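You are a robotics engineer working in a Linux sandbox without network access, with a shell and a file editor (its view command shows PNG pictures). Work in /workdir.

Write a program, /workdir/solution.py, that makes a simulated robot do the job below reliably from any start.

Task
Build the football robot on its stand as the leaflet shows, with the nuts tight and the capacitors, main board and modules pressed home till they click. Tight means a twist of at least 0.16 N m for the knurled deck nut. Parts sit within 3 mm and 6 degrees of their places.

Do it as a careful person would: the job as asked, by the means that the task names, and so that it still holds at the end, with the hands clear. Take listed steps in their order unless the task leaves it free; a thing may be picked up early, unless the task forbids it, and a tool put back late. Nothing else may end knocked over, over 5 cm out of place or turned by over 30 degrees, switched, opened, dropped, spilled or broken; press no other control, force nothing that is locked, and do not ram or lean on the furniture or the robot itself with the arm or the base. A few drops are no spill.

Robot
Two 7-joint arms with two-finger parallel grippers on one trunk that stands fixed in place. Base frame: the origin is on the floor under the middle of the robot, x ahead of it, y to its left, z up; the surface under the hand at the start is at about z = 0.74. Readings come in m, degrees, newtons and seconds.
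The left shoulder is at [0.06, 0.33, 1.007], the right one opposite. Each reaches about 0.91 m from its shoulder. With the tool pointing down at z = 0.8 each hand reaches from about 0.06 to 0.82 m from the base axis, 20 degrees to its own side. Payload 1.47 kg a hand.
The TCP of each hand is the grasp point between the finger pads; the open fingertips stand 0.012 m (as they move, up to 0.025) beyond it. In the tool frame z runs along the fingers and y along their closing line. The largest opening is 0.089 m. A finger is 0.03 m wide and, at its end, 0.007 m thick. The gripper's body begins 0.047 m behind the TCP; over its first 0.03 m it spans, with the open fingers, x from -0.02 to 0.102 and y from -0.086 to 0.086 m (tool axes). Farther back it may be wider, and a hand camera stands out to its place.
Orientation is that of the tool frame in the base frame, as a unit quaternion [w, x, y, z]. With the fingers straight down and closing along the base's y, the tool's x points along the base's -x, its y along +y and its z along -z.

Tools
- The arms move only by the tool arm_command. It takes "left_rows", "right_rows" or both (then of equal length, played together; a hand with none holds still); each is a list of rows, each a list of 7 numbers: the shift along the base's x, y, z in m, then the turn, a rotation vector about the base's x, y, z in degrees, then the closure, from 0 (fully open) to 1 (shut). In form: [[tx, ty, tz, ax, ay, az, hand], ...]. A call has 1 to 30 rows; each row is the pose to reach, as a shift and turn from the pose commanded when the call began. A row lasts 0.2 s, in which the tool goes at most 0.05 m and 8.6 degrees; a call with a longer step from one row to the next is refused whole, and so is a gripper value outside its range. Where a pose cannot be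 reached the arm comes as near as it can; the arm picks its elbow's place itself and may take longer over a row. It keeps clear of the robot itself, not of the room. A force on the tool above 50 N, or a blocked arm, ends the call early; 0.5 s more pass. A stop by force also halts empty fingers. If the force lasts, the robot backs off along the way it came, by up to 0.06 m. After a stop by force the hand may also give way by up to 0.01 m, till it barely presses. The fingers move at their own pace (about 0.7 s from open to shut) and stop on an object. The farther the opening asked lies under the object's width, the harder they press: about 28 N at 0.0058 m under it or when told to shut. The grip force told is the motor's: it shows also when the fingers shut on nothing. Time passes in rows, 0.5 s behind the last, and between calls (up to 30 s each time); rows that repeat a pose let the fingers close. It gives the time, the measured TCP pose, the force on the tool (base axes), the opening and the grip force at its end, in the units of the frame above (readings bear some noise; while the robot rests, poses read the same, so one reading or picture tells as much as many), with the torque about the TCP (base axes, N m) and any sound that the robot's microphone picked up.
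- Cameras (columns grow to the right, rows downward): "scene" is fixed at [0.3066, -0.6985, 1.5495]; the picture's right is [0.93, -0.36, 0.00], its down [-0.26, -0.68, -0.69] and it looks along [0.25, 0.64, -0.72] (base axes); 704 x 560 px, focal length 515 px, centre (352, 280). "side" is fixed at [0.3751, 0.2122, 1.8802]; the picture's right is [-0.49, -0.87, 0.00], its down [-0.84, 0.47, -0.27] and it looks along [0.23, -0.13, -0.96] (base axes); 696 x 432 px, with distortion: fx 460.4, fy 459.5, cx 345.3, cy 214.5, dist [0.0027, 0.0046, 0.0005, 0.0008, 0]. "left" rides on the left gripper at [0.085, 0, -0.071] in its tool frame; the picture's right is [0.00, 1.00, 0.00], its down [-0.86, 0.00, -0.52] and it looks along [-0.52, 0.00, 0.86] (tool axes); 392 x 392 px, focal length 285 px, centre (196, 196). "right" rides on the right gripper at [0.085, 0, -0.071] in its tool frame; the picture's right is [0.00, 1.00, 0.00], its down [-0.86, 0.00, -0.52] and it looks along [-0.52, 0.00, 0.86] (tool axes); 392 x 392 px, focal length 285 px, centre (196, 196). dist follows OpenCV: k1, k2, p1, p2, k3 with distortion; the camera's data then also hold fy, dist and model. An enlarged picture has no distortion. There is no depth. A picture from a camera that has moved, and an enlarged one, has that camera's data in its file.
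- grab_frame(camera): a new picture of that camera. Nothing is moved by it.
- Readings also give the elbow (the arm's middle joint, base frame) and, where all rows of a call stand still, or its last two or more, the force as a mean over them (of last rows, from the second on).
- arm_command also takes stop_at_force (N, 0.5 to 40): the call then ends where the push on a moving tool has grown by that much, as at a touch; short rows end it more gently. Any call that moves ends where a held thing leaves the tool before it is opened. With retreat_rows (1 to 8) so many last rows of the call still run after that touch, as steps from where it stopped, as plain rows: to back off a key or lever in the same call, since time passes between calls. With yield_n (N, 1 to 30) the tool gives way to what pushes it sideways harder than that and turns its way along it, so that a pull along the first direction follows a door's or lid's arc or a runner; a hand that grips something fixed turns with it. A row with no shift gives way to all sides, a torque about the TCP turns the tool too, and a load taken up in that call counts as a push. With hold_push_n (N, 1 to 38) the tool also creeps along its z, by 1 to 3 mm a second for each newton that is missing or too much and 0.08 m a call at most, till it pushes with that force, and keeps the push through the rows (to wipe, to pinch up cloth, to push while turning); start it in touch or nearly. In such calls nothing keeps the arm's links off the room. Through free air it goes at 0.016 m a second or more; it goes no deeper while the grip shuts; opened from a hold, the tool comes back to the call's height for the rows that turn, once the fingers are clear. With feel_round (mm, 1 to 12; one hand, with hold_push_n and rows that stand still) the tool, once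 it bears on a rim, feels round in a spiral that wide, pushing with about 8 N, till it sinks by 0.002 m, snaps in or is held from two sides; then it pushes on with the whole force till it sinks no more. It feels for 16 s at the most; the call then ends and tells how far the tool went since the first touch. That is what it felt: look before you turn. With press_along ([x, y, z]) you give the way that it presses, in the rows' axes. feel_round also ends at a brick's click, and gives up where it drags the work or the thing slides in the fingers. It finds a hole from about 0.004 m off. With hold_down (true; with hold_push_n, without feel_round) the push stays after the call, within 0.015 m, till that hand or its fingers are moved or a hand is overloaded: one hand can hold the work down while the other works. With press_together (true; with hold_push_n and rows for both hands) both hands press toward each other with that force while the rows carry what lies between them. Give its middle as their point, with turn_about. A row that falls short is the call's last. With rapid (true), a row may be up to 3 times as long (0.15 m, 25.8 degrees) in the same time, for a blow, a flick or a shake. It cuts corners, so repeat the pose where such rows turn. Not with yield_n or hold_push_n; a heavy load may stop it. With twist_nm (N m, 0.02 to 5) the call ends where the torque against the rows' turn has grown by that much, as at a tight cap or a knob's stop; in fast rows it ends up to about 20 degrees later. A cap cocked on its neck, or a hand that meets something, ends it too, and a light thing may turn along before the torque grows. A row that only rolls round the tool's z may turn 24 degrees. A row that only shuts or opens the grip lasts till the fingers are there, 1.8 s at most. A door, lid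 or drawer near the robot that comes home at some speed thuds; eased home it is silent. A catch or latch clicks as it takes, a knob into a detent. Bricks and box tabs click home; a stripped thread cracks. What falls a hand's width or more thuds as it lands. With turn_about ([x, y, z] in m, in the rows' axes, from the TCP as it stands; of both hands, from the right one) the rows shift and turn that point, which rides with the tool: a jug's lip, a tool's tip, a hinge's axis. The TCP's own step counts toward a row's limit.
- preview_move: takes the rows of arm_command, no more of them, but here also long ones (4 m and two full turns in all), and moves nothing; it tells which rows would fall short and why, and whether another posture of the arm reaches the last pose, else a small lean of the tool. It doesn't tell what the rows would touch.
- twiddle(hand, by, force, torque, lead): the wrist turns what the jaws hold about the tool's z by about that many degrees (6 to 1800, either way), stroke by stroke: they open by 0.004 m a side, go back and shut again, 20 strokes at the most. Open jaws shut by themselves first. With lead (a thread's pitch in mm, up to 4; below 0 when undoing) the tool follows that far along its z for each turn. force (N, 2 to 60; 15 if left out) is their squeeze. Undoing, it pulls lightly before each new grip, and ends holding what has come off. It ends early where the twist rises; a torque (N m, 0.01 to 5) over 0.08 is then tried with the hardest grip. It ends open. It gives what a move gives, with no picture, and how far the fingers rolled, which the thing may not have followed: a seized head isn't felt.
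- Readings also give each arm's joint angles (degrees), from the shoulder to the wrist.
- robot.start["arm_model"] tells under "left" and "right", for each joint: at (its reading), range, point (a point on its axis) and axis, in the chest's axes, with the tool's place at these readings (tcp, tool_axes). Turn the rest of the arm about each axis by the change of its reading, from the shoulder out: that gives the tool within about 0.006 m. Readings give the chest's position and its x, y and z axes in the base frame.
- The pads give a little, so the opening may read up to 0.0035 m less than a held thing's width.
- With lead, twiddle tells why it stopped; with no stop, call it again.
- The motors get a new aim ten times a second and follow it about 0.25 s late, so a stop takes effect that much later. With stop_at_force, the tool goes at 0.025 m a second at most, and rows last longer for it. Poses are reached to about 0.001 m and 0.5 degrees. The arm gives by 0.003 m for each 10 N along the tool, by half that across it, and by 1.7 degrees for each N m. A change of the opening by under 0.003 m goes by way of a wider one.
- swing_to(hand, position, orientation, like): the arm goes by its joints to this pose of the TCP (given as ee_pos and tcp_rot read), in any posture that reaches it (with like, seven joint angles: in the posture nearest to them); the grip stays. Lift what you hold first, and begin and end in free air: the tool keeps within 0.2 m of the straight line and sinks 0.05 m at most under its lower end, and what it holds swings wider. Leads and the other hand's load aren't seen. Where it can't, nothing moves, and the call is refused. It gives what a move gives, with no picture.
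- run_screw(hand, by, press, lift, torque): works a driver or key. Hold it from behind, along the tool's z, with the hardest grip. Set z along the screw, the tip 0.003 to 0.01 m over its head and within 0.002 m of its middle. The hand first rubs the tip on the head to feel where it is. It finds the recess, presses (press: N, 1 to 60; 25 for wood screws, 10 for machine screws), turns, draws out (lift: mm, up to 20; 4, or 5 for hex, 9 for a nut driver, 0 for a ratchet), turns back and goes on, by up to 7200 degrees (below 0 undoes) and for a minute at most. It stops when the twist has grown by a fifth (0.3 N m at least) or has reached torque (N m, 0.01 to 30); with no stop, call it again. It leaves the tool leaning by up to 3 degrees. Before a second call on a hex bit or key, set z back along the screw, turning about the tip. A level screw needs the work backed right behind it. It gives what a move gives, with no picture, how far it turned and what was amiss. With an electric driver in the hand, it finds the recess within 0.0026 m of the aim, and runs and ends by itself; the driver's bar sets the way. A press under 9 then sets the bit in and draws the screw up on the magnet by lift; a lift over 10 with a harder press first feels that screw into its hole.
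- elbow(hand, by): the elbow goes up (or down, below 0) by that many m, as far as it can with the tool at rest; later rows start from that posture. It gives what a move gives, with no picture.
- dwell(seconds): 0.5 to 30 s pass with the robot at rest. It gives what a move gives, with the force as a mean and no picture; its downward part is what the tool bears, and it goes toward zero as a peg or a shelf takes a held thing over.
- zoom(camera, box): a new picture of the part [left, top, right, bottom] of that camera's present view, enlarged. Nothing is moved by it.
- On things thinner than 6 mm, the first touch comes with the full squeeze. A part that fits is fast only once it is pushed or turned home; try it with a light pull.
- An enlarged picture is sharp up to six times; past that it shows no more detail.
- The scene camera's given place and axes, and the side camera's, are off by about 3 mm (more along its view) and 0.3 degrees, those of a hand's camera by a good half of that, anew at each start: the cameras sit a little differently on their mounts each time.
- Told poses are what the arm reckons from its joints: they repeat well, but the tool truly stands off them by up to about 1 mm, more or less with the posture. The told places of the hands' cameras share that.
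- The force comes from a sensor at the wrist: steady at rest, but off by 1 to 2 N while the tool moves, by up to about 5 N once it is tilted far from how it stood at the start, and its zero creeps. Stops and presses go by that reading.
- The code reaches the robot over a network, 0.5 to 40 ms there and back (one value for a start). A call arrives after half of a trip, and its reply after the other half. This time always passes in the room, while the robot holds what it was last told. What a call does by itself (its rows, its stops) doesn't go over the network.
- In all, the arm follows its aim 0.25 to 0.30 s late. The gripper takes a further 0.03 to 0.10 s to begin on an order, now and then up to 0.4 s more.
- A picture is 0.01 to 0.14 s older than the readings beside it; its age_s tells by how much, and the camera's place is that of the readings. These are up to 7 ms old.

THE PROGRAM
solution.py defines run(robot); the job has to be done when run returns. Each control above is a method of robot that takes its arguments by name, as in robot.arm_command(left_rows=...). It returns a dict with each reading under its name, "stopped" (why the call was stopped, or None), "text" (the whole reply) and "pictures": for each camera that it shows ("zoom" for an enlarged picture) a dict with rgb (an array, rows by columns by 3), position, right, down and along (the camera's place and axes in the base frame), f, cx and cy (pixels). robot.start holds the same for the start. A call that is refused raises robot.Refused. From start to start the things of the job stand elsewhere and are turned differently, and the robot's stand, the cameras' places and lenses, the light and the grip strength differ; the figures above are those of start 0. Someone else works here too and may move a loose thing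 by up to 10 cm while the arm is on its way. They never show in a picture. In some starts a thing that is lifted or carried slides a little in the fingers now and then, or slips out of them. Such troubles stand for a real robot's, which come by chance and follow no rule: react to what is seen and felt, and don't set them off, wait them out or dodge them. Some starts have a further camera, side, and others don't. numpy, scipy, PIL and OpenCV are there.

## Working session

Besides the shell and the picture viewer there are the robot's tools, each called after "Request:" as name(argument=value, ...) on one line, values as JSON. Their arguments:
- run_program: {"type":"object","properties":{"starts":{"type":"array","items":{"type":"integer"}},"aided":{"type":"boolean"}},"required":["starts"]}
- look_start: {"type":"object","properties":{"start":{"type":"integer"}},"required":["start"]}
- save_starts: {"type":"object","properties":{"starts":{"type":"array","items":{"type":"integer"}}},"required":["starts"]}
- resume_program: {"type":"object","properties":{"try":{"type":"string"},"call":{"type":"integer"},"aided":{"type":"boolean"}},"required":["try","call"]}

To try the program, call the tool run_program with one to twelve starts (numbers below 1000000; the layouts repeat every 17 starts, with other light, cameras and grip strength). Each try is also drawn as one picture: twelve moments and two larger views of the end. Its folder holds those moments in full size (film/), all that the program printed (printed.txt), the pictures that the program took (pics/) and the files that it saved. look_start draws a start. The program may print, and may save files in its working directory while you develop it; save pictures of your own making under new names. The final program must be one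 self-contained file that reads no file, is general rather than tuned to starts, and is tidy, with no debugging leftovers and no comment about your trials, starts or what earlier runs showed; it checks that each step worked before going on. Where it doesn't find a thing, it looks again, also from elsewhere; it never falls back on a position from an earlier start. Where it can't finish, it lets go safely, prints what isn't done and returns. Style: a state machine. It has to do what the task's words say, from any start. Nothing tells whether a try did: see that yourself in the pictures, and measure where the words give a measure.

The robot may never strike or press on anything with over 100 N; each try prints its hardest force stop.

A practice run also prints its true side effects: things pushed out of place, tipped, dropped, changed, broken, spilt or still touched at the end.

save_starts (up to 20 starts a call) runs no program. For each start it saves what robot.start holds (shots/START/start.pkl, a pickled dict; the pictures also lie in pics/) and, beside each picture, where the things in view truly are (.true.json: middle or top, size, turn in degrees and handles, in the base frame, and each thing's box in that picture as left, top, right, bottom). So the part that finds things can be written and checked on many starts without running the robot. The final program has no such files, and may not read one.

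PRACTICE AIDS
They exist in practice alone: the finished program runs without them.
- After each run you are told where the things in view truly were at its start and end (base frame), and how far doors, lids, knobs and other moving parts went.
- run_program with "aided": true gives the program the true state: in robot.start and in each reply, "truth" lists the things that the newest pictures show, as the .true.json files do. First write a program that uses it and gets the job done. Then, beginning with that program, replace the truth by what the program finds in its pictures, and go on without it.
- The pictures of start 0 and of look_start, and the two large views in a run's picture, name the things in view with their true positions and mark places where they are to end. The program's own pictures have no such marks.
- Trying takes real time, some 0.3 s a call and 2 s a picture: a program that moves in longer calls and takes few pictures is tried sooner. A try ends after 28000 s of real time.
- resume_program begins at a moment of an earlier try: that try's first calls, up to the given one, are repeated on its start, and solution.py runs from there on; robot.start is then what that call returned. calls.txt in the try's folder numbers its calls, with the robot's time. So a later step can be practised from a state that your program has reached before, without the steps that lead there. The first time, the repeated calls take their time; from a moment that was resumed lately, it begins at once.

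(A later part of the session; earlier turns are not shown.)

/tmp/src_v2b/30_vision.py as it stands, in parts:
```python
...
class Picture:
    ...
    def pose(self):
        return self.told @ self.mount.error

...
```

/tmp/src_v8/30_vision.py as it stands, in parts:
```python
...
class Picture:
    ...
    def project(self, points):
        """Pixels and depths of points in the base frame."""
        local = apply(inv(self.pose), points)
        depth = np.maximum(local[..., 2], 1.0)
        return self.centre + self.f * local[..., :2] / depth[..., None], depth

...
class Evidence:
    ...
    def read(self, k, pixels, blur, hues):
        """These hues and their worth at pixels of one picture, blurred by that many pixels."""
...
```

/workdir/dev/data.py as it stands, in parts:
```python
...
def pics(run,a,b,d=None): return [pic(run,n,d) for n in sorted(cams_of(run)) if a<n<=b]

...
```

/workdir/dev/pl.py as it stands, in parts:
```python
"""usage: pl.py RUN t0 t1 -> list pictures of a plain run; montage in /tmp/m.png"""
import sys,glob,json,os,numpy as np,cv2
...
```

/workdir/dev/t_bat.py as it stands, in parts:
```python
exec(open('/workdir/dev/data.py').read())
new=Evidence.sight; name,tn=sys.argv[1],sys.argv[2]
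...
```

```bash
cd /workdir; grep -v -E " (over|grip|stroke) [0-9-]" runs/033_start55/log.txt | awk 'NR<8{print} /INSPECT nut/{f=1} /INSPECT board/{f=0} f' | cut -c1-420 | awk '!/CHOOSE|PICK|INSERT|VERIFY|PRESS| held | deck 0| down /'
```

```text
0 CALIBRATE solenoid t0 r0 tangle 39 79
    [array([-0.4 , -0.2 , -1.05]), array([-1.18,  0.15,  2.93])]
4 SURVEY solenoid t3 r2 tangle 39 79
    chassis 1.42 leaflet 1.38 rack 1.53 rail 1.38 board 1.66 dribbler 1.72 solenoid 1.45 deck 1.58 sleeve 1.75 sleeve 1.60 sleeve 1.58 gyro 1.76 radio 1.72 battery 1.47 drive 1.58 drive 1.56 drive 1.54 capacitor 1.58 capacitor 1.55 nut 1.76 nut 1.51 drive 1.42 MISSING ['nut']
42 REVIEW solenoid t545 r56 tangle 29 80
     49 chassis 0.56 [ 0.3   0.74  0.86 -0.01  0.01 -0.14]
    chassis [583.95 -49.71 768.  ] -89.97657230845265
505 INSPECT nut t1674 r1131 tangle 30 28
    [ 638. -222.  748.] merit 1.63 borne 0.58 
514 PLAN nut t1700 r1158 tangle 28 54
    right w22.6 lean 0>0 tilt 0>0 open 39 final True goal [610. -51. 828.]
     517 hover 0.33 
524 ALIGN nut t1721 r1180 tangle 28 43
     534 felt 1.85 [-0.17 -0.16  1.84 -0.02 -0.8  -2.14] [-0.42 -0.51  8.3 ] the right tool went since the first touch: [-0.0005, 0.0004, -0.005]
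534 SCREW nut t1766 r1203 tangle 28 60
      ! 602 stopped in row 4 (right hand): the torque grew by the amount asked; the commanded pose is now the measured one
     611 sits nut 0.68 [ 0.07 -0.52  1.07  0.19 -0.09 -0.  ]
611 INSPECT nut t1955 r1340 tangle 28 55
    [ 826. -448.  748.] merit 1.59 borne 0.54 
618 PLAN nut t1970 r1358 tangle 28 46
    right w22.6 lean 24>24 tilt 0>0 open 39 final False goal [ 497. -275.  740.]
     622 hover 0.55 
629 STAGE nut t1993 r1383 tangle 28 48
     632 staged [1.2 0.9 1.5] -0.01
634 INSPECT nut t2006 r1397 tangle 28 106
    [ 497. -275.  748.] merit 1.45 borne 0.52 
642 PLAN nut t2021 r1417 tangle 28 93
    right w22.6 lean 3>0 tilt 3>0 open 39 final True goal [ 595. -124.  828.]
     646 hover 0.54 
651 ALIGN nut t2037 r1436 tangle 28 112
     661 felt 3.01 [ 1.89  2.15  2.99 -1.07  0.03 -1.06] [ 0.45 -0.43  8.5 ] the right tool went since the first touch: [0.002, 0.0026, -0.0046]
661 SCREW nut t2091 r1464 tangle 28 150
      ! 729 stopped in row 4 (right hand): the torque grew by the amount asked; the commanded pose is now the measured one
     740 sits nut 0.67 [ 0.65 -0.56  1.17 -0.17 -0.02  0.  ]
740 SURVEY nut t2304 r1610 tangle 28 27
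    chassis 1.42 leaflet 1.38 rack 1.53 rail 1.38 solenoid 1.40 dribbler 1.64 drive 1.59 drive 1.44 drive 1.47 drive 1.43 capacitor 1.71 capacitor 1.72 sleeve 1.78 sleeve 1.78 sleeve 1.77 deck 1.59 nut 1.63 nut 1.45 gyro 1.75 radio 1.72 board 1.64 battery 1.56 MISSING ['nut']
774 REVIEW nut t2361 r1653 tangle 29 50
    chassis [583.95 -47.2  768.  ] -89.61491433368252
781 SURVEY nut t2386 r1688 tangle 29 81
    chassis 1.42 leaflet 1.38 rack 1.53 rail 1.38 solenoid 1.40 dribbler 1.64 drive 1.59 drive 1.44 drive 1.47 drive 1.43 capacitor 1.71 capacitor 1.72 sleeve 1.78 sleeve 1.78 sleeve 1.77 deck 1.59 nut 1.63 nut 1.45 radio 1.76 gyro 1.72 board 1.67 battery 1.44 nut 1.03 MISSING []
815 REVIEW nut t2433 r1728 tangle 24 122
    chassis [583.92 -47.16 768.  ] -89.62392531197014
824 INSPECT nut t2460 r1761 tangle 24 42
    [ 376. -140.  748.] merit 1.64 borne 0.60 
830 PLAN nut t2475 r1776 tangle 24 37
    left w22.6 lean 0>0 tilt 0>0 open 39 final True goal [595.  28. 828.]
     835 hover 0.52 
842 ALIGN nut t2498 r1802 tangle 40 24
851 SCREW nut t2516 r1813 tangle 29 24
      ! 923 stopped in row 3 (left hand): the torque grew by the amount asked; the commanded pose is now the measured one
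     931 sits nut 0.69 [-0.26 -0.6  -0.4   0.06  0.29  0.  ]
```

```bash
cd /workdir; cat > /tmp/t55.py <<'EOF'
exec(open('/workdir/dev/data.py').read())
run='033_start55'; P=np.array([[376,-140,748.]])
ims=[]
for a,b in ((4,42),(740,774),(781,815)):
    row=[]
    for p in pics(run,a,b):
        q=p.project(P)[0][0]; h,w=p.rgb.shape[:2]
        if -20<q[0]<w+20 and -20<q[1]<h+20:
            im=cv2.resize(np.ascontiguousarray(p.rgb[...,::-1]),(400,400),interpolation=cv2.INTER_AREA); cv2.circle(im,tuple(int(x*400/w) for x in q),25,(0,0,255),1); cv2.putText(im,str(p.n),(5,25),0,0.9,(0,0,255),2); row.append(im); print(p.n,q,w,p.pose[:3,3])
    row=(row+[np.zeros((400,400,3),np.uint8)]*4)[:4]
    ims.append(np.hstack(row))
cv2.imwrite('/tmp/m.png',np.vstack(ims))
EOF
python /tmp/t55.py; cat src/30_vision.py
```

```text
38 [106.68 141.44] 392 [ 569.9  -195.52 1180.98]
41 [124.62 292.75] 392 [ 480.96  -65.32 1182.03]
767 [92.25 -6.  ] 392 [ 570.48 -304.42 1180.89]
770 [107.03 159.14] 392 [ 480.48 -175.5  1182.2 ]
773 [126.78 311.34] 392 [ 570.05  -45.47 1182.11]
798 [302.61 -17.5 ] 392 [ 479.5    25.79 1186.19]
808 [93.5  11.12] 392 [ 480.81 -286.46 1181.47]
811 [113.95 186.77] 392 [ 570.01 -154.27 1182.54]
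814 [129.21 337.94] 392 [ 481.    -25.78 1182.01]
# ---------------------------------------------------------------- pictures and edge fitting

class Picture:
    """A picture, the pose of the camera that took it, and the shapes that stand in its view."""

    def __init__(self, rgb, focus, centre, camera, blockers=()):
        self.rgb, self.f, self.centre = rgb, focus, np.array(centre) - 0.5
        self.pose, self.blockers = camera, blockers

    def smooth(self):
        return cv2.GaussianBlur(self.rgb.astype(np.float32), (0, 0), 0.8)

    def hues(self):
        return hue_maps(self.rgb, self.smooth, table_colour(self.rgb, self.shows_table((330, 880, -600, 600))))

    def shows_table(self, area):
        """Which pixels look toward this area (x0, x1, y0, y1) of the table."""
        rays, eye = self.rays(np.indices(self.rgb.shape[1::-1]).T), self.pose[:3, 3]
        x, y, _ = (eye + rays * (TABLE - eye[2]) / np.minimum(rays[..., 2:], -1e-3)).transpose(2, 0, 1)
        return (x > area[0]) & (x < area[1]) & (y > area[2]) & (y < area[3])

    def covers(self, bodies):
        """For each paint that shows of these placed shapes, the pixels that it takes up."""
        size, stride = self.rgb.shape[1::-1], 4
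        rays = self.rays(np.indices(size).T[stride // 2::stride, stride // 2::stride])
        paints = first_hit(bodies, self.pose[:3, 3], rays.reshape(-1, 3))[1].reshape(rays.shape[:2])
        return {PAINT_NAMES[paint]: cv2.dilate(cv2.resize(np.uint8(paints == paint), size), np.ones((9, 9), np.uint8)) > 0
                for paint in np.unique(paints[paints >= 0])}

    def project(self, points):
        """Pixels and depths of points in the base frame."""
        local = apply(inv(self.pose), points)
        depth = np.maximum(local[..., 2], 1.0)
        return self.centre + self.f * local[..., :2] / depth[..., None], depth

    def shows(self, pixels, margin=2):
        return ((pixels > margin) & (pixels < np.array(self.rgb.shape[1::-1]) - 1 - margin)).all(-1)

    def may_show(self, shape, T):
        centre, depth = self.project(apply(T, shape.middle))
        return depth < shape.radius or self.shows(centre, -1.3 * shape.radius * self.f / depth)

    def shows_whole(self, shape, T):
        pixels = self.project(apply(T, shape.corners))[0]
        return self.shows(pixels).mean() > 0.7

    def rays(self, pixels):
        flat = (np.asarray(pixels, float) - self.centre) / self.f
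        return unit(np.concatenate([flat, np.ones_like(flat[..., :1])], -1)) @ self.pose[:3, :3].T


def first_hit(bodies, eye, rays):
    """Distance, paint and solid (of the first body only, else -1) where rays meet placed shapes."""
    far, paint, solid = np.full(len(rays), np.inf), np.full(len(rays), -1), np.full(len(rays), -1)
    for k, (shape, T) in enumerate(bodies):
        to_middle = apply(T, shape.middle) - eye
        near = np.flatnonzero(np.linalg.norm(np.cross(rays, to_middle), axis=1) < shape.radius)
        if len(near):
            hit, which = shape.cast(apply(inv(T), eye), rays[near] @ T[:3, :3])
            closer = hit < far[near] - 0.01
            near, which = near[closer], which[closer]
            far[near], paint[near], solid[near] = hit[closer], shape.paints[which], -1 if k else which
    return far, paint, solid


class Outline:
    """The edges of a placed shape that one picture should show, and the contrast across them."""

    def __init__(self, picture, shape, T, others=()):
        self.picture, self.shape = picture, shape
        rows, owner = shape.edges
        self.index = np.flatnonzero(picture.shows(picture.project(apply(T, rows[:, :3]))[0], 4))
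        points, out, facing = self.locate(T)
        self.index, points, out = self.index[facing > 0], points[facing > 0], out[facing > 0]
        facing, eye = facing[facing > 0], picture.pose[:3, 3]
        bodies = [(shape, T), *others, *picture.blockers]
        far = np.linalg.norm(points - eye, axis=1)
        _, inner, solid = first_hit(bodies, eye, unit(points - 0.35 * out - eye))
        behind, outer, _ = first_hit(bodies, eye, unit(points + 0.5 * out - eye))
        keep = (solid == owner[self.index]) & (behind > far - 1.5) & (outer != PAINT_NAMES.index("finger"))
        keep &= (inner != outer) | (facing == 2) | (behind > far + 3)
        self.index, inner, outer = self.index[keep], inner[keep], outer[keep]
        contrast = PAINT_RGB[outer] - PAINT_RGB[inner]
        self.signed = np.linalg.norm(contrast, axis=1) > 45
        self.signed &= ~(SHINY[inner] & ~VIVID[outer]) & ~(SHINY[outer] & ~VIVID[inner])
        self.contrast = unit(contrast)
        self.weight = np.where(inner == outer, 0.3, np.where(self.signed, 1.0, 0.6))

    def locate(self, T):
        """Edge points, outward directions across the view, and how many of their two faces show."""
        rows = self.shape.edges[0][self.index]
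        centre, tangent, n1, n2 = rows[:, :3], rows[:, 3:6], rows[:, 6:9], rows[:, 9:12]
        view = unit(apply(inv(T), self.picture.pose[:3, 3]) - centre)
        out = np.cross(tangent, view)
        sideways = np.linalg.norm(out, axis=1) > 0.25
        out = unit(out) * np.where(np.sum(out * (n1 + n2), 1) < 0, -1, 1)[:, None]
        facing = (np.sum(n1 * view, 1) > 0.03).astype(int) + (np.sum(n2 * view, 1) > 0.03) + ~n1.any(1)
        points = centre + rows[:, 12:] * np.where(facing[:, None] == 2, unit(n1 + n2), out)
        return apply(T, points), out @ T[:3, :3].T, facing * sideways

    def profiles(self, T, reach):
        """Edge points, their directions, offsets along those, and the edge strength (0 to 1) at each."""
        points, out, _ = self.locate(T)
        pixels, depth = self.picture.project(points)
        across = self.picture.project(points + out)[0] - pixels
        self.grain = np.median(depth) / self.picture.f
        grain = max(self.grain, reach / 22)
        count = int(np.ceil(max(reach, 2.5 * grain) / grain * 1.5))
        offsets = np.arange(-count - 2, count + 3) * grain / 1.5
        along = unit(across[:, ::-1] * [1, -1]) * 0.3 * self.shape.step * np.linalg.norm(across, axis=1)[:, None]
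        lines = pixels[:, None] + offsets[:, None] * across[:, None]
        colours = sum(cv2.remap(self.picture.smooth, (lines + k * along[:, None]).astype(np.float32), None,
                                cv2.INTER_LINEAR, borderMode=cv2.BORDER_REPLICATE) for k in (-1, 0, 1)) / 3
        change = colours[:, 3:-1] - colours[:, 1:-3] + 0.5 * (colours[:, 4:] - colours[:, :-4])
        strength = np.where(self.signed[:, None], np.maximum(np.sum(change * self.contrast[:, None], 2), 0),
                            np.linalg.norm(change, axis=2))
        strength = np.maximum(strength - 6, 0)
        return points, out, offsets[2:-2], strength / (strength + 25)

    def match(self, T, reach):
        """Edge points, their directions, how far off the picture's edges lie, and a weight for each."""
        points, out, offsets, strength = self.profiles(T, reach)
        left, mid, right = strength[:, :-2], strength[:, 1:-1], strength[:, 2:]
        worth = mid * ((mid > left) & (mid >= right)) / (1 + (1.5 * offsets[1:-1] / offsets[-1]) ** 2)
        pick = np.arange(len(points)), worth.argmax(1)
        fine = 0.5 * (left - right)[pick] / np.minimum((left - 2 * mid + right)[pick], -1e-6)
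        found = offsets[1:-1][pick[1]] + np.clip(fine, -0.5, 0.5) * (offsets[1] - offsets[0])
        return points, out, found, self.weight * mid[pick] * (worth[pick] > 0)


def outlines(pictures, shape, T, others):
    found = [Outline(picture, shape, T, others) for picture in pictures if picture.may_show(shape, T)]
    return [o for o in found if len(o.index) >= 4]


def levers(points, out, T):
    """How each edge point moves along its direction under a nudge of T."""
    return np.c_[out, np.radians(np.cross(points - T[:3, 3], out))]


def best_step(tables, sigma, rng):
    """The nudge that lays most edge points on edges, sought at random over the spread sigma."""
    step, width = np.zeros(6), np.array(sigma, float)
    total = sum(weight.sum() for *_, weight in tables)
    for count in (1500, 400, 300):
        steps = step + np.r_[[np.zeros(6)], rng.normal(size=(count, 6)) * width]
        worth = -0.004 * total * np.sum((steps / sigma) ** 2, 1)
        for lever, offsets, strength, weight in tables:
            column = ((steps @ lever.T - offsets[0]) / (offsets[1] - offsets[0])).round().astype(int)
            worth += strength[np.arange(len(lever)), np.clip(column, 0, len(offsets) - 1)] @ weight
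        step, width = steps[worth.argmax()], width * 0.35
    return step


def refine(shape, T, pictures, sigma, others=(), pivot=None):
    """Fit a placed shape to the edges in pictures.

    sigma: how far T may be off, as three shifts and three turns in the pivot's frame, or else about the shape's middle.
    Returns the pose and the share of its edges that the pictures bear out.
    """
    sigma, rng = np.array(sigma, float), np.random.default_rng(0)
    start = pivot = pose(apply(T, shape.middle)) if pivot is None else pivot
    to_shape, into_axes = inv(pivot) @ T, np.kron(np.eye(2), pivot[:3, :3])
    wide = np.clip(2 * max(sigma[:3].max(), np.radians(sigma[3:].max()) * shape.radius * 0.7), 1.5, 7)
    seen = outlines(pictures, shape, T, others)
    if seen:
        tables = []
        for outline in seen:
            points, out, offsets, strength = outline.profiles(T, wide)
            strength = ndimage.gaussian_filter1d(strength, max(wide / 12 / (offsets[1] - offsets[0]), 0.3))
            strength[:, [0, -1]] = 0
            few = slice(None, None, 1 + len(points) // 400)
            tables.append((levers(points, out, pivot)[few] @ into_axes, offsets, strength[few], outline.weight[few]))
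        pivot = nudge(pivot, into_axes @ best_step(tables, sigma, rng))
    for turn_number, reach in enumerate((wide / 3, wide / 4, wide / 6, 0.8, 0.7, 0.7)):
        reach, T = max(reach, 0.7), pivot @ to_shape
        if turn_number in (0, 3):
            seen = outlines(pictures, shape, T, others)
        normal, pull = np.diag(sigma ** -2), -(offset(pivot, start) @ into_axes) / sigma ** 2
        for outline in seen:
            points, out, found, weight = outline.match(T, reach)
            weight = weight * (1 + (found / max(0.35 * reach, outline.grain)) ** 2) ** -2 / (0.4 + outline.grain) ** 2
            lever = levers(points, out, pivot) @ into_axes
            normal, pull = normal + lever.T @ (lever * weight[:, None]), pull + lever.T @ (weight * found)
        pivot = nudge(pivot, into_axes @ np.linalg.solve(normal, pull))
    return pivot @ to_shape, support(seen, pivot @ to_shape)


def support(seen, T):
    """The share of outlines that lies on edges of the pictures."""
    borne = expected = 0.0
    for outline in seen:
        _, _, found, weight = outline.match(T, 0.7)
        borne += weight @ (np.abs(found) < 0.3 + outline.grain)
        expected += outline.weight.sum()
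    return borne / (expected + 3)


# ---------------------------------------------------------------- search by colour

def sphere_points(count):
    z = spread(-1, 1, 2 / count)
    a = np.arange(len(z)) * np.pi * (3 - np.sqrt(5))
    return np.c_[np.sqrt(1 - z * z) * np.cos(a), np.sqrt(1 - z * z) * np.sin(a), z]


VIEW_DIRECTIONS = sphere_points(150)
SIDES_UP = np.array([T[:3, :3] for T in (np.eye(4), turn(Y, -90), turn(X, 180), turn(Y, 90), turn(X, 90), turn(X, -90))])


@functools.lru_cache(None)
def looks(shape):
    """Blurred hue patterns of a shape from every direction: per level of detail the blur, points and hues."""
    size, pitch, distance = 60, shape.radius / 25, 20 * shape.radius
    pixels, levels = np.indices((size, size)).T, {4: [], 2: []}
    for direction in VIEW_DIRECTIONS:
        eye = shape.middle + distance * direction
        camera = Picture(pixels, distance / pitch, (size / 2, size / 2), pose(eye) @ swing(Z, -direction))
        rays = camera.rays(pixels)
        far, paint, _ = first_hit([(shape, np.eye(4))], eye, rays.reshape(-1, 3))
        hit = np.isfinite(far).reshape(size, size)
        outside, nearest = ndimage.distance_transform_edt(~hit, return_indices=True)
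        points = eye + rays * np.minimum(far, 2 * distance).reshape(size, size)[tuple(nearest)][..., None]
        hues = PAINT_HUES[paint].reshape(size, size, -1)
        outline = Outline(camera, shape, np.eye(4))
        u, v = camera.project(outline.locate(np.eye(4))[0])[0].round().astype(int).T
        np.add.at(hues[..., EDGE], (v, u), 0.65 * outline.weight * shape.step / pitch)
        for stride, rows in levels.items():
            keep = np.zeros_like(hit)
            keep[stride // 2::stride, stride // 2::stride] = True
            keep &= outside <= 1.5 * stride
            blurred = np.dstack([blur_hue(hues[..., hue], hue, 0.6 * stride) for hue in HUES])
            rows.append(np.c_[points[keep], blurred[keep], keep[keep]])
    padded = {stride: np.array([np.pad(r, ((0, max(map(len, rows)) - len(r)), (0, 0))) for r in rows], np.float32)
              for stride, rows in levels.items()}
    return [(0.6 * stride * pitch, rows) for stride, rows in padded.items()]


class Evidence:
    """The hue maps of some pictures and what each is worth, less what is already accounted for."""

    def __init__(self, pictures, known=(), wary=True):
        self.pictures, self.wary = list(pictures), wary
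        clear = [~np.any([np.zeros(p.rgb.shape[:2]), *p.covers(p.blockers).values()], 0)[..., None] for p in pictures]
        self.hues = [p.hues * mask for p, mask in zip(pictures, clear)]
        self.worth = [np.full_like(p.hues, 255) * mask for p, mask in zip(pictures, clear)]
        self.account_for(known)

    def discount(self, k, mask, hues):
        for hue in hues:
            self.hues[k][rows, columns, hue] = 0
            self.worth[k][rows, columns, hue] = np.minimum(self.worth[k][rows, columns, hue], 77)

    def account_for(self, bodies):
        """Discount the hues of known things; if wary, also all that bare metal and wood may look like."""
        self.blurred = {}
        for k, picture in enumerate(self.pictures):
            for paint, cover in picture.covers([body for body in bodies if picture.may_show(*body)]).items():
                _, hues, spill = PAINTS[paint]
                self.discount(k, cover, {*hues, GREY})
                if self.wary or paint not in ("metal", "plate", "wood"):
                    self.discount(k, cover, spill)
                    self.discount(k, cover & ~ndimage.binary_erosion(cover, iterations=7) if paint == "wood" else cover, [EDGE])

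    def keep_to(self, area):
        """Discount what lies beside this area (x0, x1, y0, y1) of the table."""
        self.blurred = {}
        for k, picture in enumerate(self.pictures):
            self.discount(k, ~picture.shows_table(area), HUES[:EDGE])

    def read(self, k, pixels, blur, hues):
        """These hues and their worth at pixels of one picture, blurred by that many pixels."""
        key = k, int(round(2 * np.log2(max(blur, 0.7)))), *hues
        if key not in self.blurred:
            blur = 2 ** (key[1] / 2)
            shrink, layers = max(1, int(blur / 1.5)), []
            for maps, hue in itertools.product((self.hues, self.worth), hues):
                small = cv2.resize(maps[k][..., hue] / np.float32(255), None, fx=1 / shrink, fy=1 / shrink,
                                   interpolation=cv2.INTER_AREA)
                edges = maps is self.hues and hue == EDGE
                layers.append(np.pad(blur_hue(small * shrink if edges else small, edges * EDGE, blur / shrink), 1))
            self.blurred[key] = shrink, np.dstack(layers)
        shrink, small = self.blurred[key]
        cells = np.clip((pixels + 0.5) / shrink + 1, 0, np.array(small.shape[1::-1]) - 1).astype(np.int32)
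        return np.split(small[cells[..., 1], cells[..., 0]], 2, -1)

    def peaks(self, shape, area, heights, count):
        """Places within area (x0, x1, y0, y1) where the shape's hues stand out."""
        self.blurred = {}
        shares = looks(shape)[1][1][..., 3:-1].sum((0, 1)) * np.where(np.array(HUES) == EDGE, 0.6, 1)
        hues = np.flatnonzero(shares > 0.25 * shares.max())
        shares = shares[hues] / shares[hues].sum()
        size = min(shape.radius, 90)
        step = np.clip(size / 4, 4, 12)
        grid = np.stack(np.meshgrid(np.arange(*area[:2], step), np.arange(*area[2:], step), heights, indexing="ij"), -1)
        total, weight = np.zeros((2, *grid.shape[:3]))
        for k, picture in enumerate(self.pictures):
            pixels, depth = picture.project(grid)
            shown = picture.shows(pixels)
            if shown.any():
                seen, worth = self.read(k, pixels[shown], 0.35 * size * picture.f / np.median(depth[shown]), hues)
                total[shown] += np.exp(0.5 * np.log(seen + 1e-3) @ shares)
                weight[shown] += worth @ shares
        score = total / (weight + 0.7) - 0.0007 * (grid[..., 2] - heights[0])
        flat = score.max(2) + 1e-7 * grid[..., 0, :2] @ (1, 0.37)
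        tops = np.argwhere((flat == ndimage.maximum_filter(flat, 2 * int(0.6 * size / step) + 1)) & (flat > 0.08))
        tops = sorted(map(tuple, tops), key=lambda cell: -flat[cell])[:count]
        return [grid[cell][score[cell].argmax()] for cell in tops]

    def rate(self, shape, places, turns, level):
        """For many poses (middle, rotation): how much hue each explains, and how alike model and pictures are."""
        blur, rows = looks(shape)[level]
        used = np.flatnonzero(rows[..., 3:-1].any((0, 1)))
        rows = rows[..., [0, 1, 2, *(3 + used), -1]]
        cross, own, other = np.zeros((3, len(places)))
        for k, picture in enumerate(self.pictures):
            centre, depth = picture.project(np.median(places, 0))
            if not picture.shows(centre, -0.7 * shape.radius * picture.f / depth):
                continue
            eye = picture.pose
            view = rows[(np.einsum("hij,hi->hj", turns, eye[:3, 3] - places) @ VIEW_DIRECTIONS.T).argmax(1)]
            into = (eye[:3, :3].T @ turns).astype(np.float32)
            local = (view[..., :3] - shape.middle.astype(np.float32)) @ into.transpose(0, 2, 1)
            local += apply(inv(eye), places)[:, None].astype(np.float32)
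            pixels = local[..., :2] * (picture.f / np.maximum(local[..., 2:], 1)) + picture.centre.astype(np.float32)
            seen, worth = self.read(k, pixels, blur * picture.f / depth, used)
            model = view[..., 3:-1]
            cross += np.einsum("hnc,hnc->h", model, seen)
            own += np.einsum("hnc,hnc->h", model * model, worth)
            other += np.einsum("hnc,hnc->h", seen * view[..., -1:], seen)
        return 2 * cross - own, 2 * cross / (own + other + 0.5)

    def likeness(self, shape, T):
        return self.rate(shape, apply(T, shape.middle)[None], T[None, :3, :3], 1)[1][0]

    def search(self, kind, place, width, ground, rng, rounds=6):
        """The likeliest distinct poses of a kind of thing near a place on the ground, with the likeness of each."""
        shape, wobble, spin = kind.shape, kind.wobble, 0.0
        count = (260 if rounds > 1 else 100) * kind.sides * (3 if wobble else 1)
        side = np.arange(count) % kind.sides
        yaws = rng.uniform(*kind.yaws, (count, 1))
        turns = Rotation.from_euler("z", yaws, degrees=True).as_matrix() @ SIDES_UP[side]
        places = np.tile(np.array(place, float), (count, 1))
        resting = rng.random(count) < (0.6 if wobble else 1)
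        for level, keep in ((0, 40), (0, 24), (0, 16), (1, 12), (1, 9), (1, 7))[:rounds]:
            leans = rng.normal(size=(len(places), 3)) * [wobble, wobble, spin]
            turns = Rotation.from_rotvec(leans, degrees=True).as_matrix() @ turns
            places = places + rng.normal(size=places.shape) * width
            foot = (turns[:, 2] @ (shape.corners - shape.middle).T).min(1)
            floor = ground - foot if kind.loose else shape.middle[2] + kind.level
            places[:, 2] = np.where(resting, floor, np.maximum(places[:, 2], floor))
            gain, likeness = np.hstack([self.rate(shape, places[k:k + 800], turns[k:k + 800], level)
                                        for k in range(0, len(places), 800)])
            worth = gain + likeness * np.abs(gain).max() * 0.7
            worth -= 0.04 * np.abs(worth).max() * ~resting
            axes = turns[..., 2] if shape.round else turns.reshape(-1, 9) / np.sqrt(3)
            upright, chosen, twins = np.where(side == 0, worth, -np.inf).argmax(), [], np.zeros(len(places))
            while len(chosen) < keep and np.isfinite(worth.max()):
                chosen.append(worth.argmax())
                twins += axes @ axes[chosen[-1]] > 0.92
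                worth[chosen[-1]] = worth[twins >= (1 if level else 3)] = -np.inf
            chosen += [upright] * (upright not in chosen)
            found = [(pose(places[k], turns[k]) @ shift(*-shape.middle), likeness[k]) for k in chosen]
            if likeness[chosen].max() < 0.25 + 0.1 * level:
                return []
            again = np.repeat(chosen, 40 if level else 20)
            places, turns, resting, side = places[again], turns[again], resting[again], side[again]
            width, wobble, spin = width * 0.6, wobble * 0.65, spin * 0.6 if spin else 10.0
        return found
```

View /tmp/m.png

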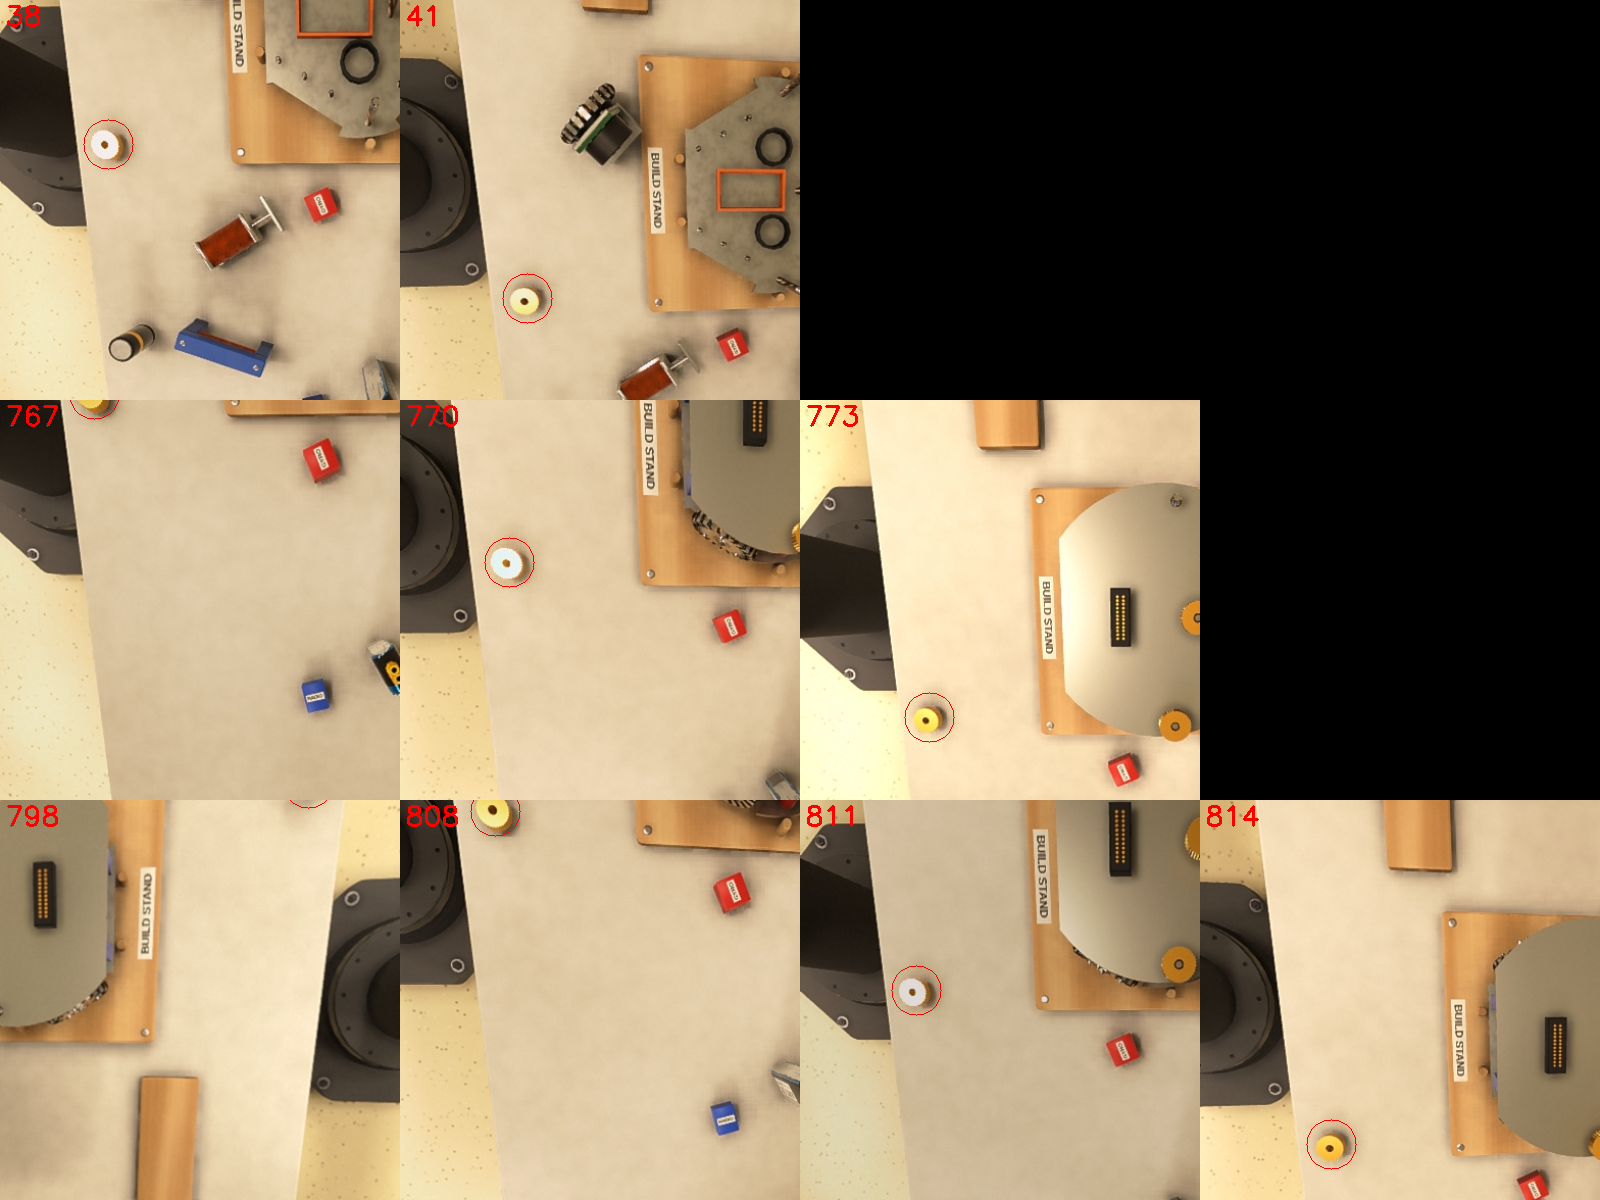

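```bash
cd /workdir; for r in runs/033_start*; do echo "== $r"; grep MISSING $r/log.txt | head -1 | awk '{for(i=1;i<NF;i++) if($(i+1)+0>0 && $(i+1)<1.3) printf "%s %s; ",$i,$(i+1); print $NF}'; awk '/^[0-9]+ [A-Z]+ /{s=$1" "$2" "$3; if($2=="INSPECT"&&p=="INSPECT") printf "re-inspect(%s) ",s; if($2=="INSPECT"&&p=="PICK") printf "hover-miss(%s) ",s; if($2=="CHOOSE"&&p=="PLAN") printf "noplan(%s) ",s; if($2!="CHOOSE"&&$2!="PRESS"&&$2!="REVIEW"&&p=="VERIFY") printf "VERIFYFAIL(%s) ",s; p=$2} / merit /{if($(NF-2)<1.3) printf "merit %s(%s) ",$(NF-2),s} / felt /{printf "felt(%s) ",s} /SLID/{printf "slid(%s) ",s} / tips /{printf "tips(%s) ",s} END{print ""}' $r/log.txt; done
```

```text
== runs/033_start52
nut 1.24; []
merit 1.29(220 INSPECT drive) felt(752 INSERT nut) felt(877 INSERT gyro) felt(908 INSERT radio) 
== runs/033_start53
[]
slid(60 PICK solenoid) re-inspect(119 INSPECT dribbler) re-inspect(181 INSPECT drive) slid(336 ALIGN drive) re-inspect(436 INSPECT capacitor) slid(617 ALIGN sleeve) felt(1022 INSERT gyro) slid(1046 ALIGN radio) 
== runs/033_start54
[]
felt(74 INSERT solenoid) re-inspect(651 INSPECT nut) re-inspect(681 INSPECT nut) re-inspect(713 INSPECT nut) felt(1006 INSERT gyro) felt(1036 INSERT radio) 
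== runs/033_start55
['nut']
slid(57 PICK solenoid) felt(529 INSERT nut) felt(656 INSERT nut) felt(984 INSERT gyro) felt(1014 INSERT radio) 
== runs/033_start56
rail 1.24; nut 1.21; []
slid(363 PICK capacitor) felt(846 INSERT gyro) felt(878 INSERT radio) felt(909 INSERT battery) 
== runs/033_start58
nut 1.27; nut 1.25; nut 1.20; []
slid(55 PICK solenoid) re-inspect(72 INSPECT solenoid) slid(292 STAGE drive) slid(335 PICK capacitor) re-inspect(683 INSPECT nut) re-inspect(814 INSPECT nut) felt(835 INSERT nut) felt(970 INSERT gyro) felt(997 INSERT radio) 
== runs/033_start65
[]
slid(93 STAGE dribbler) slid(116 ALIGN dribbler) slid(259 ALIGN drive) re-inspect(532 INSPECT deck) felt(582 INSERT nut) felt(673 INSERT nut) felt(788 INSERT nut) felt(910 INSERT gyro) slid(933 ALIGN radio) felt(939 INSERT radio) 
== runs/033_start67
nut 1.24; []
felt(72 INSERT solenoid) slid(225 PICK drive) re-inspect(270 INSPECT drive) re-inspect(566 INSPECT deck) felt(586 INSERT deck) re-inspect(652 INSPECT nut) felt(997 INSERT gyro) felt(1024 INSERT radio) 
```

```bash
cd /workdir; awk '$1>=630 && $1<=760 || $2>=630 && $2<=760' runs/033_start54/log.txt >/dev/null; awk '/^6[23][0-9] /{f=1} /^76[0-9] /{f=0} f' runs/033_start54/log.txt | grep -v -E " (over|grip|stroke) [0-9-]" | cut -c1-170 | awk '!/CHOOSE|INSERT|VERIFY|PRESS/' | head -70; grep -h -E " felt " runs/033_start*/log.txt | cut -c1-190 | head -40
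```

```text
620 INSPECT nut t1945 r1334 tangle 28 20
    [665. -97. 748.] merit 1.61 borne 0.59 
627 PLAN nut t1957 r1350 tangle 28 43
    right w22.6 lean 0>0 tilt 0>0 open 39 final True goal [ 545. -128.  828.]
627 PICK nut t1958 r1350 tangle 28 43
     631 hover 0.25 
     635 held 0.69 [ 0.1  -0.04 -0.    0.   -0.1   0.  ] 0.70 [-0.78 -0.02  0.76 -0.   -0.85  0.  ] 22.80
635 ALIGN nut t1973 r1368 tangle 28 31
      ! 636 stopped in row 8 (right hand): the held thing left the tool; the commanded pose is now the measured one
     636 trouble stopped in row 8 (right hand): the held thing left the tool; the commanded pose is now the measured one
636 RECOVER nut t1975 r1371 tangle 28 28
637 INSPECT nut t1976 r1372 tangle 28 28
    [ 669. -191.  746.] merit 1.56 borne 0.59 
651 INSPECT nut t2008 r1407 tangle 28 55
    [ 670. -191.  747.] merit 1.37 borne 0.45 
658 PLAN nut t2020 r1424 tangle 28 52
    right w22.00832101651063 lean 36>60 tilt 180>84 open 38 final False goal [ 495. -256.  764.]
658 PICK nut t2039 r1424 tangle 28 52
     662 hover 0.35 
     668 held 0.57 [-0.2  -0.03 -0.57  0.   -0.26 -0.  ] 0.56 [-0.14 -0.03 -0.68  0.02 -0.67 -0.02] 22.30
668 STAGE nut t2067 r1466 tangle 28 52
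     671 held 0.54 [ 0.02 -0.03 -0.04  0.02 -0.07 -0.  ] 0.56 [ 0.12 -0.03 -0.19  0.04 -0.01 -0.03] 22.30
     672 staged [-0.7  0.4 -0.3] 0.28
674 INSPECT nut t2088 r1482 tangle 28 109
    [ 514. -221.  748.] merit 1.36 borne 0.44 
681 INSPECT nut t2107 r1502 tangle 28 107
    [ 514. -221.  748.] merit 1.38 borne 0.46 
688 PLAN nut t2121 r1520 tangle 28 143
    right w22.6 lean 36>60 tilt 180>84 open 39 final False goal [ 495. -256.  763.]
688 PICK nut t2133 r1520 tangle 28 143
      ! swing 690 right [-18.7, -28.2, -8.8, 124.6, -4.4, 83.3, -45.9]
     694 hover 0.43 
     699 held 0.52 [ 0.09 -0.   -0.1  -0.   -0.29  0.  ] 0.54 [ 0.43 -0.07 -0.53 -0.02 -0.23  0.01] 22.80
699 STAGE nut t2162 r1558 tangle 28 32
     702 held 0.57 [ 0.05 -0.07 -0.03  0.   -0.14 -0.  ] 0.59 [ 1.33 -0.08 -1.7  -0.01  1.31 -0.01] 22.80
     703 staged [-1.1  0.2  0. ] -1.02
705 INSPECT nut t2178 r1574 tangle 28 35
    [ 509. -224.  748.] merit 1.46 borne 0.53 
713 INSPECT nut t2197 r1596 tangle 28 46
    [ 509. -224.  748.] merit 1.45 borne 0.53 
720 PLAN nut t2210 r1613 tangle 28 131
    right w22.6 lean 12>60 tilt 180>108 open 39 final False goal [ 495. -256.  758.]
720 PICK nut t2219 r1613 tangle 28 131
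      ! swing 722 right [-18.8, -28.2, -8.8, 124.6, -4.1, 83.1, -46.0]
     725 hover 0.46 
     732 held 0.53 [ 0.01 -0.08 -0.29  0.02  0.02 -0.  ] 0.56 [ 0.17 -0.07 -0.53  0.02  0.13 -0.  ] 22.80
732 STAGE nut t2245 r1647 tangle 28 36
     734 held 0.51 [ 0.05 -0.   -0.05  0.02  0.04 -0.  ] 0.56 [ 0.66  0.02 -0.85  0.02 -0.05 -0.  ] 22.80
     735 staged [-1.1  0.   0.1] -0.03
737 INSPECT nut t2259 r1660 tangle 28 43
    [ 498. -254.  753.] merit 1.33 borne 0.47 
745 PLAN nut t2279 r1681 tangle 28 76
    right w22.6 lean 9>60 tilt 93>24 open 39 final False goal [ 497. -252.  746.]
745 PICK nut t2291 r1681 tangle 28 76
     749 hover 0.48 
     753 held 0.61 [ 0.72 -0.06  0.69  0.    0.77 -0.  ] 0.61 [ 0.96 -0.07  0.57  0.    1.58 -0.  ] 22.10
753 STAGE nut t2317 r1714 tangle 28 106
     755 held 0.62 [ 0.08 -0.02  0.06  0.    0.53  0.  ] 0.62 [ 0.06 -0.02  0.26  0.    1.55  0.  ] 22.10
     756 staged [-1.   0.4 -0.3] -0.19
758 INSPECT nut t2333 r1726 tangle 28 140
      ! swing 760 right [-18.8, -27.8, -8.9, 124.3, -4.1, 83.4, -46.2]
    [ 497. -255.  748.] merit 1.63 borne 0.58 
     757 felt 6.14 [ 0.02  1.39  6.14 -0.05  0.19 -0.3 ] [-1.54 -1.19  7.45] the right tool went since the first touch: [-0.0007, 0.0017, -0.0071]
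     882 felt 1.26 [-0.01 -0.58  1.26  0.39  0.15  0.04] [-2.21 -1.16  7.08] the right tool went since the first touch: [0.0001, 0.0, -0.0029]
     913 felt 1.41 [ 0.06  0.25  1.41  0.15  0.01 -0.13] [-2.03 -1.    7.55] the right tool went since the first touch: [-0.0001, 0.0, -0.0031]
     1026 felt 2.46 [-0.11 -0.06  2.46  0.24 -0.3   0.23] [-1.28 -0.11  7.69] the right tool went since the first touch: [0.0, -0.0002, -0.0032]
     78 felt 0.96 [-2.67 -0.62  0.96 -0.07  0.45  0.1 ] [-0.38 -0.78  5.85] the right tool went since the first touch: [-0.0032, -0.0015, -0.0068]
     1011 felt 2.12 [ 0.29  0.52  2.12  0.3  -0.01 -0.06] [-1.93 -1.65  6.15] the right tool went since the first touch: [-0.0001, -0.0001, -0.0027]
     1041 felt 1.87 [-0.19 -0.07  1.87  0.31 -0.57 -0.36] [-2.53 -0.11  5.45] the right tool went since the first touch: [0.0, -0.0001, -0.0042]
     534 felt 1.85 [-0.17 -0.16  1.84 -0.02 -0.8  -2.14] [-0.42 -0.51  8.3 ] the right tool went since the first touch: [-0.0005, 0.0004, -0.005]
     661 felt 3.01 [ 1.89  2.15  2.99 -1.07  0.03 -1.06] [ 0.45 -0.43  8.5 ] the right tool went since the first touch: [0.002, 0.0026, -0.0046]
     988 felt 2.25 [ 0.2   0.38  2.25 -0.02 -0.34  0.09] [-0.74  0.05  7.57] the right tool went since the first touch: [-0.0002, -0.0002, -0.003]
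     1019 felt 1.96 [ 0.7  -0.07  1.96  0.05  0.21 -0.17] [-0.04 -0.72  7.38] the right tool went since the first touch: [0.0002, -0.0002, -0.0033]
     851 felt 1.42 [0.26 0.15 1.42 0.11 0.21 0.15] [-2.93 -1.69  7.02] the right tool went since the first touch: [-0.0001, -0.0002, -0.0035]
     883 felt 1.90 [-0.35  0.09  1.9   0.11  0.05 -0.15] [-2.68 -1.38  6.5 ] the right tool went since the first touch: [0.0001, 0.0, -0.0036]
     914 felt 0.86 [-1.24  2.52  0.73  2.73 -0.72  0.05] [-0.8  -0.4   4.15] the right tool went since the first touch: [-0.0013, 0.0017, -0.0597]
     839 felt 6.39 [-0.03 -0.16  6.39 -0.22 -0.14 -0.04] [ 0.86 -1.61  7.77] the right tool went since the first touch: [-0.0003, -0.0004, -0.009]
     974 felt 2.39 [ 0.08  0.16  2.39  0.26 -0.15 -0.2 ] [-0.21 -1.16  7.66] the right tool went since the first touch: [-0.0002, 0.0, -0.0034]
     1002 felt 2.98 [ 0.01  0.55  2.98  0.08  0.23 -0.03] [-0.31  0.83  7.89] the right tool went since the first touch: [0.0002, 0.0, -0.0033]
     587 felt 6.61 [-0.75 -2.04  6.61  0.38 -0.34  0.29] [-0.63 -0.02  6.52] the right tool went since the first touch: [-0.0015, -0.0028, -0.0075]
     678 felt 6.92 [-0.26 -2.27  6.92  0.1  -0.37  0.43] [-0.87 -0.22  6.85] the right tool went since the first touch: [-0.0006, -0.0031, -0.0074]
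     791 felt 6.57 [-1.57 -0.29  6.57 -0.29 -0.36 -0.44] [-0.8   0.27  7.06] the left tool went since the first touch: [-0.0023, 0.0003, -0.0074]
     913 felt 1.56 [ 0.34 -0.14  1.56  0.29  0.18  0.16] [-2.24 -1.5   6.42] the right tool went since the first touch: [-0.0001, -0.0002, -0.0032]
     944 felt 2.03 [0.29 0.29 2.02 0.2  0.17 0.13] [-1.84 -0.96  6.26] the right tool went since the first touch: [0.0, -0.0001, -0.0035]
     77 felt 0.80 [-2.5  -0.39  0.8  -0.25  0.68  0.24] [-0.29 -0.29  5.81] the right tool went since the first touch: [-0.0028, -0.0005, -0.0065]
     591 felt 0.53 [-1.53  1.27  0.07  0.01 -0.92  0.18] [-2.53  1.35  4.53] the left tool went since the first touch: [-0.0011, 0.001, -0.0163]
     1001 felt 2.50 [-0.14 -0.04  2.49  0.57 -0.08  0.04] [-1.42  1.32  6.56] the right tool went since the first touch: [0.0001, -0.0001, -0.0037]
     1028 felt 2.07 [ 0.12  0.11  2.07 -0.03  0.15 -0.17] [-1.25  0.1   7.09] the right tool went since the first touch: [0.0001, 0.0001, -0.0032]
```

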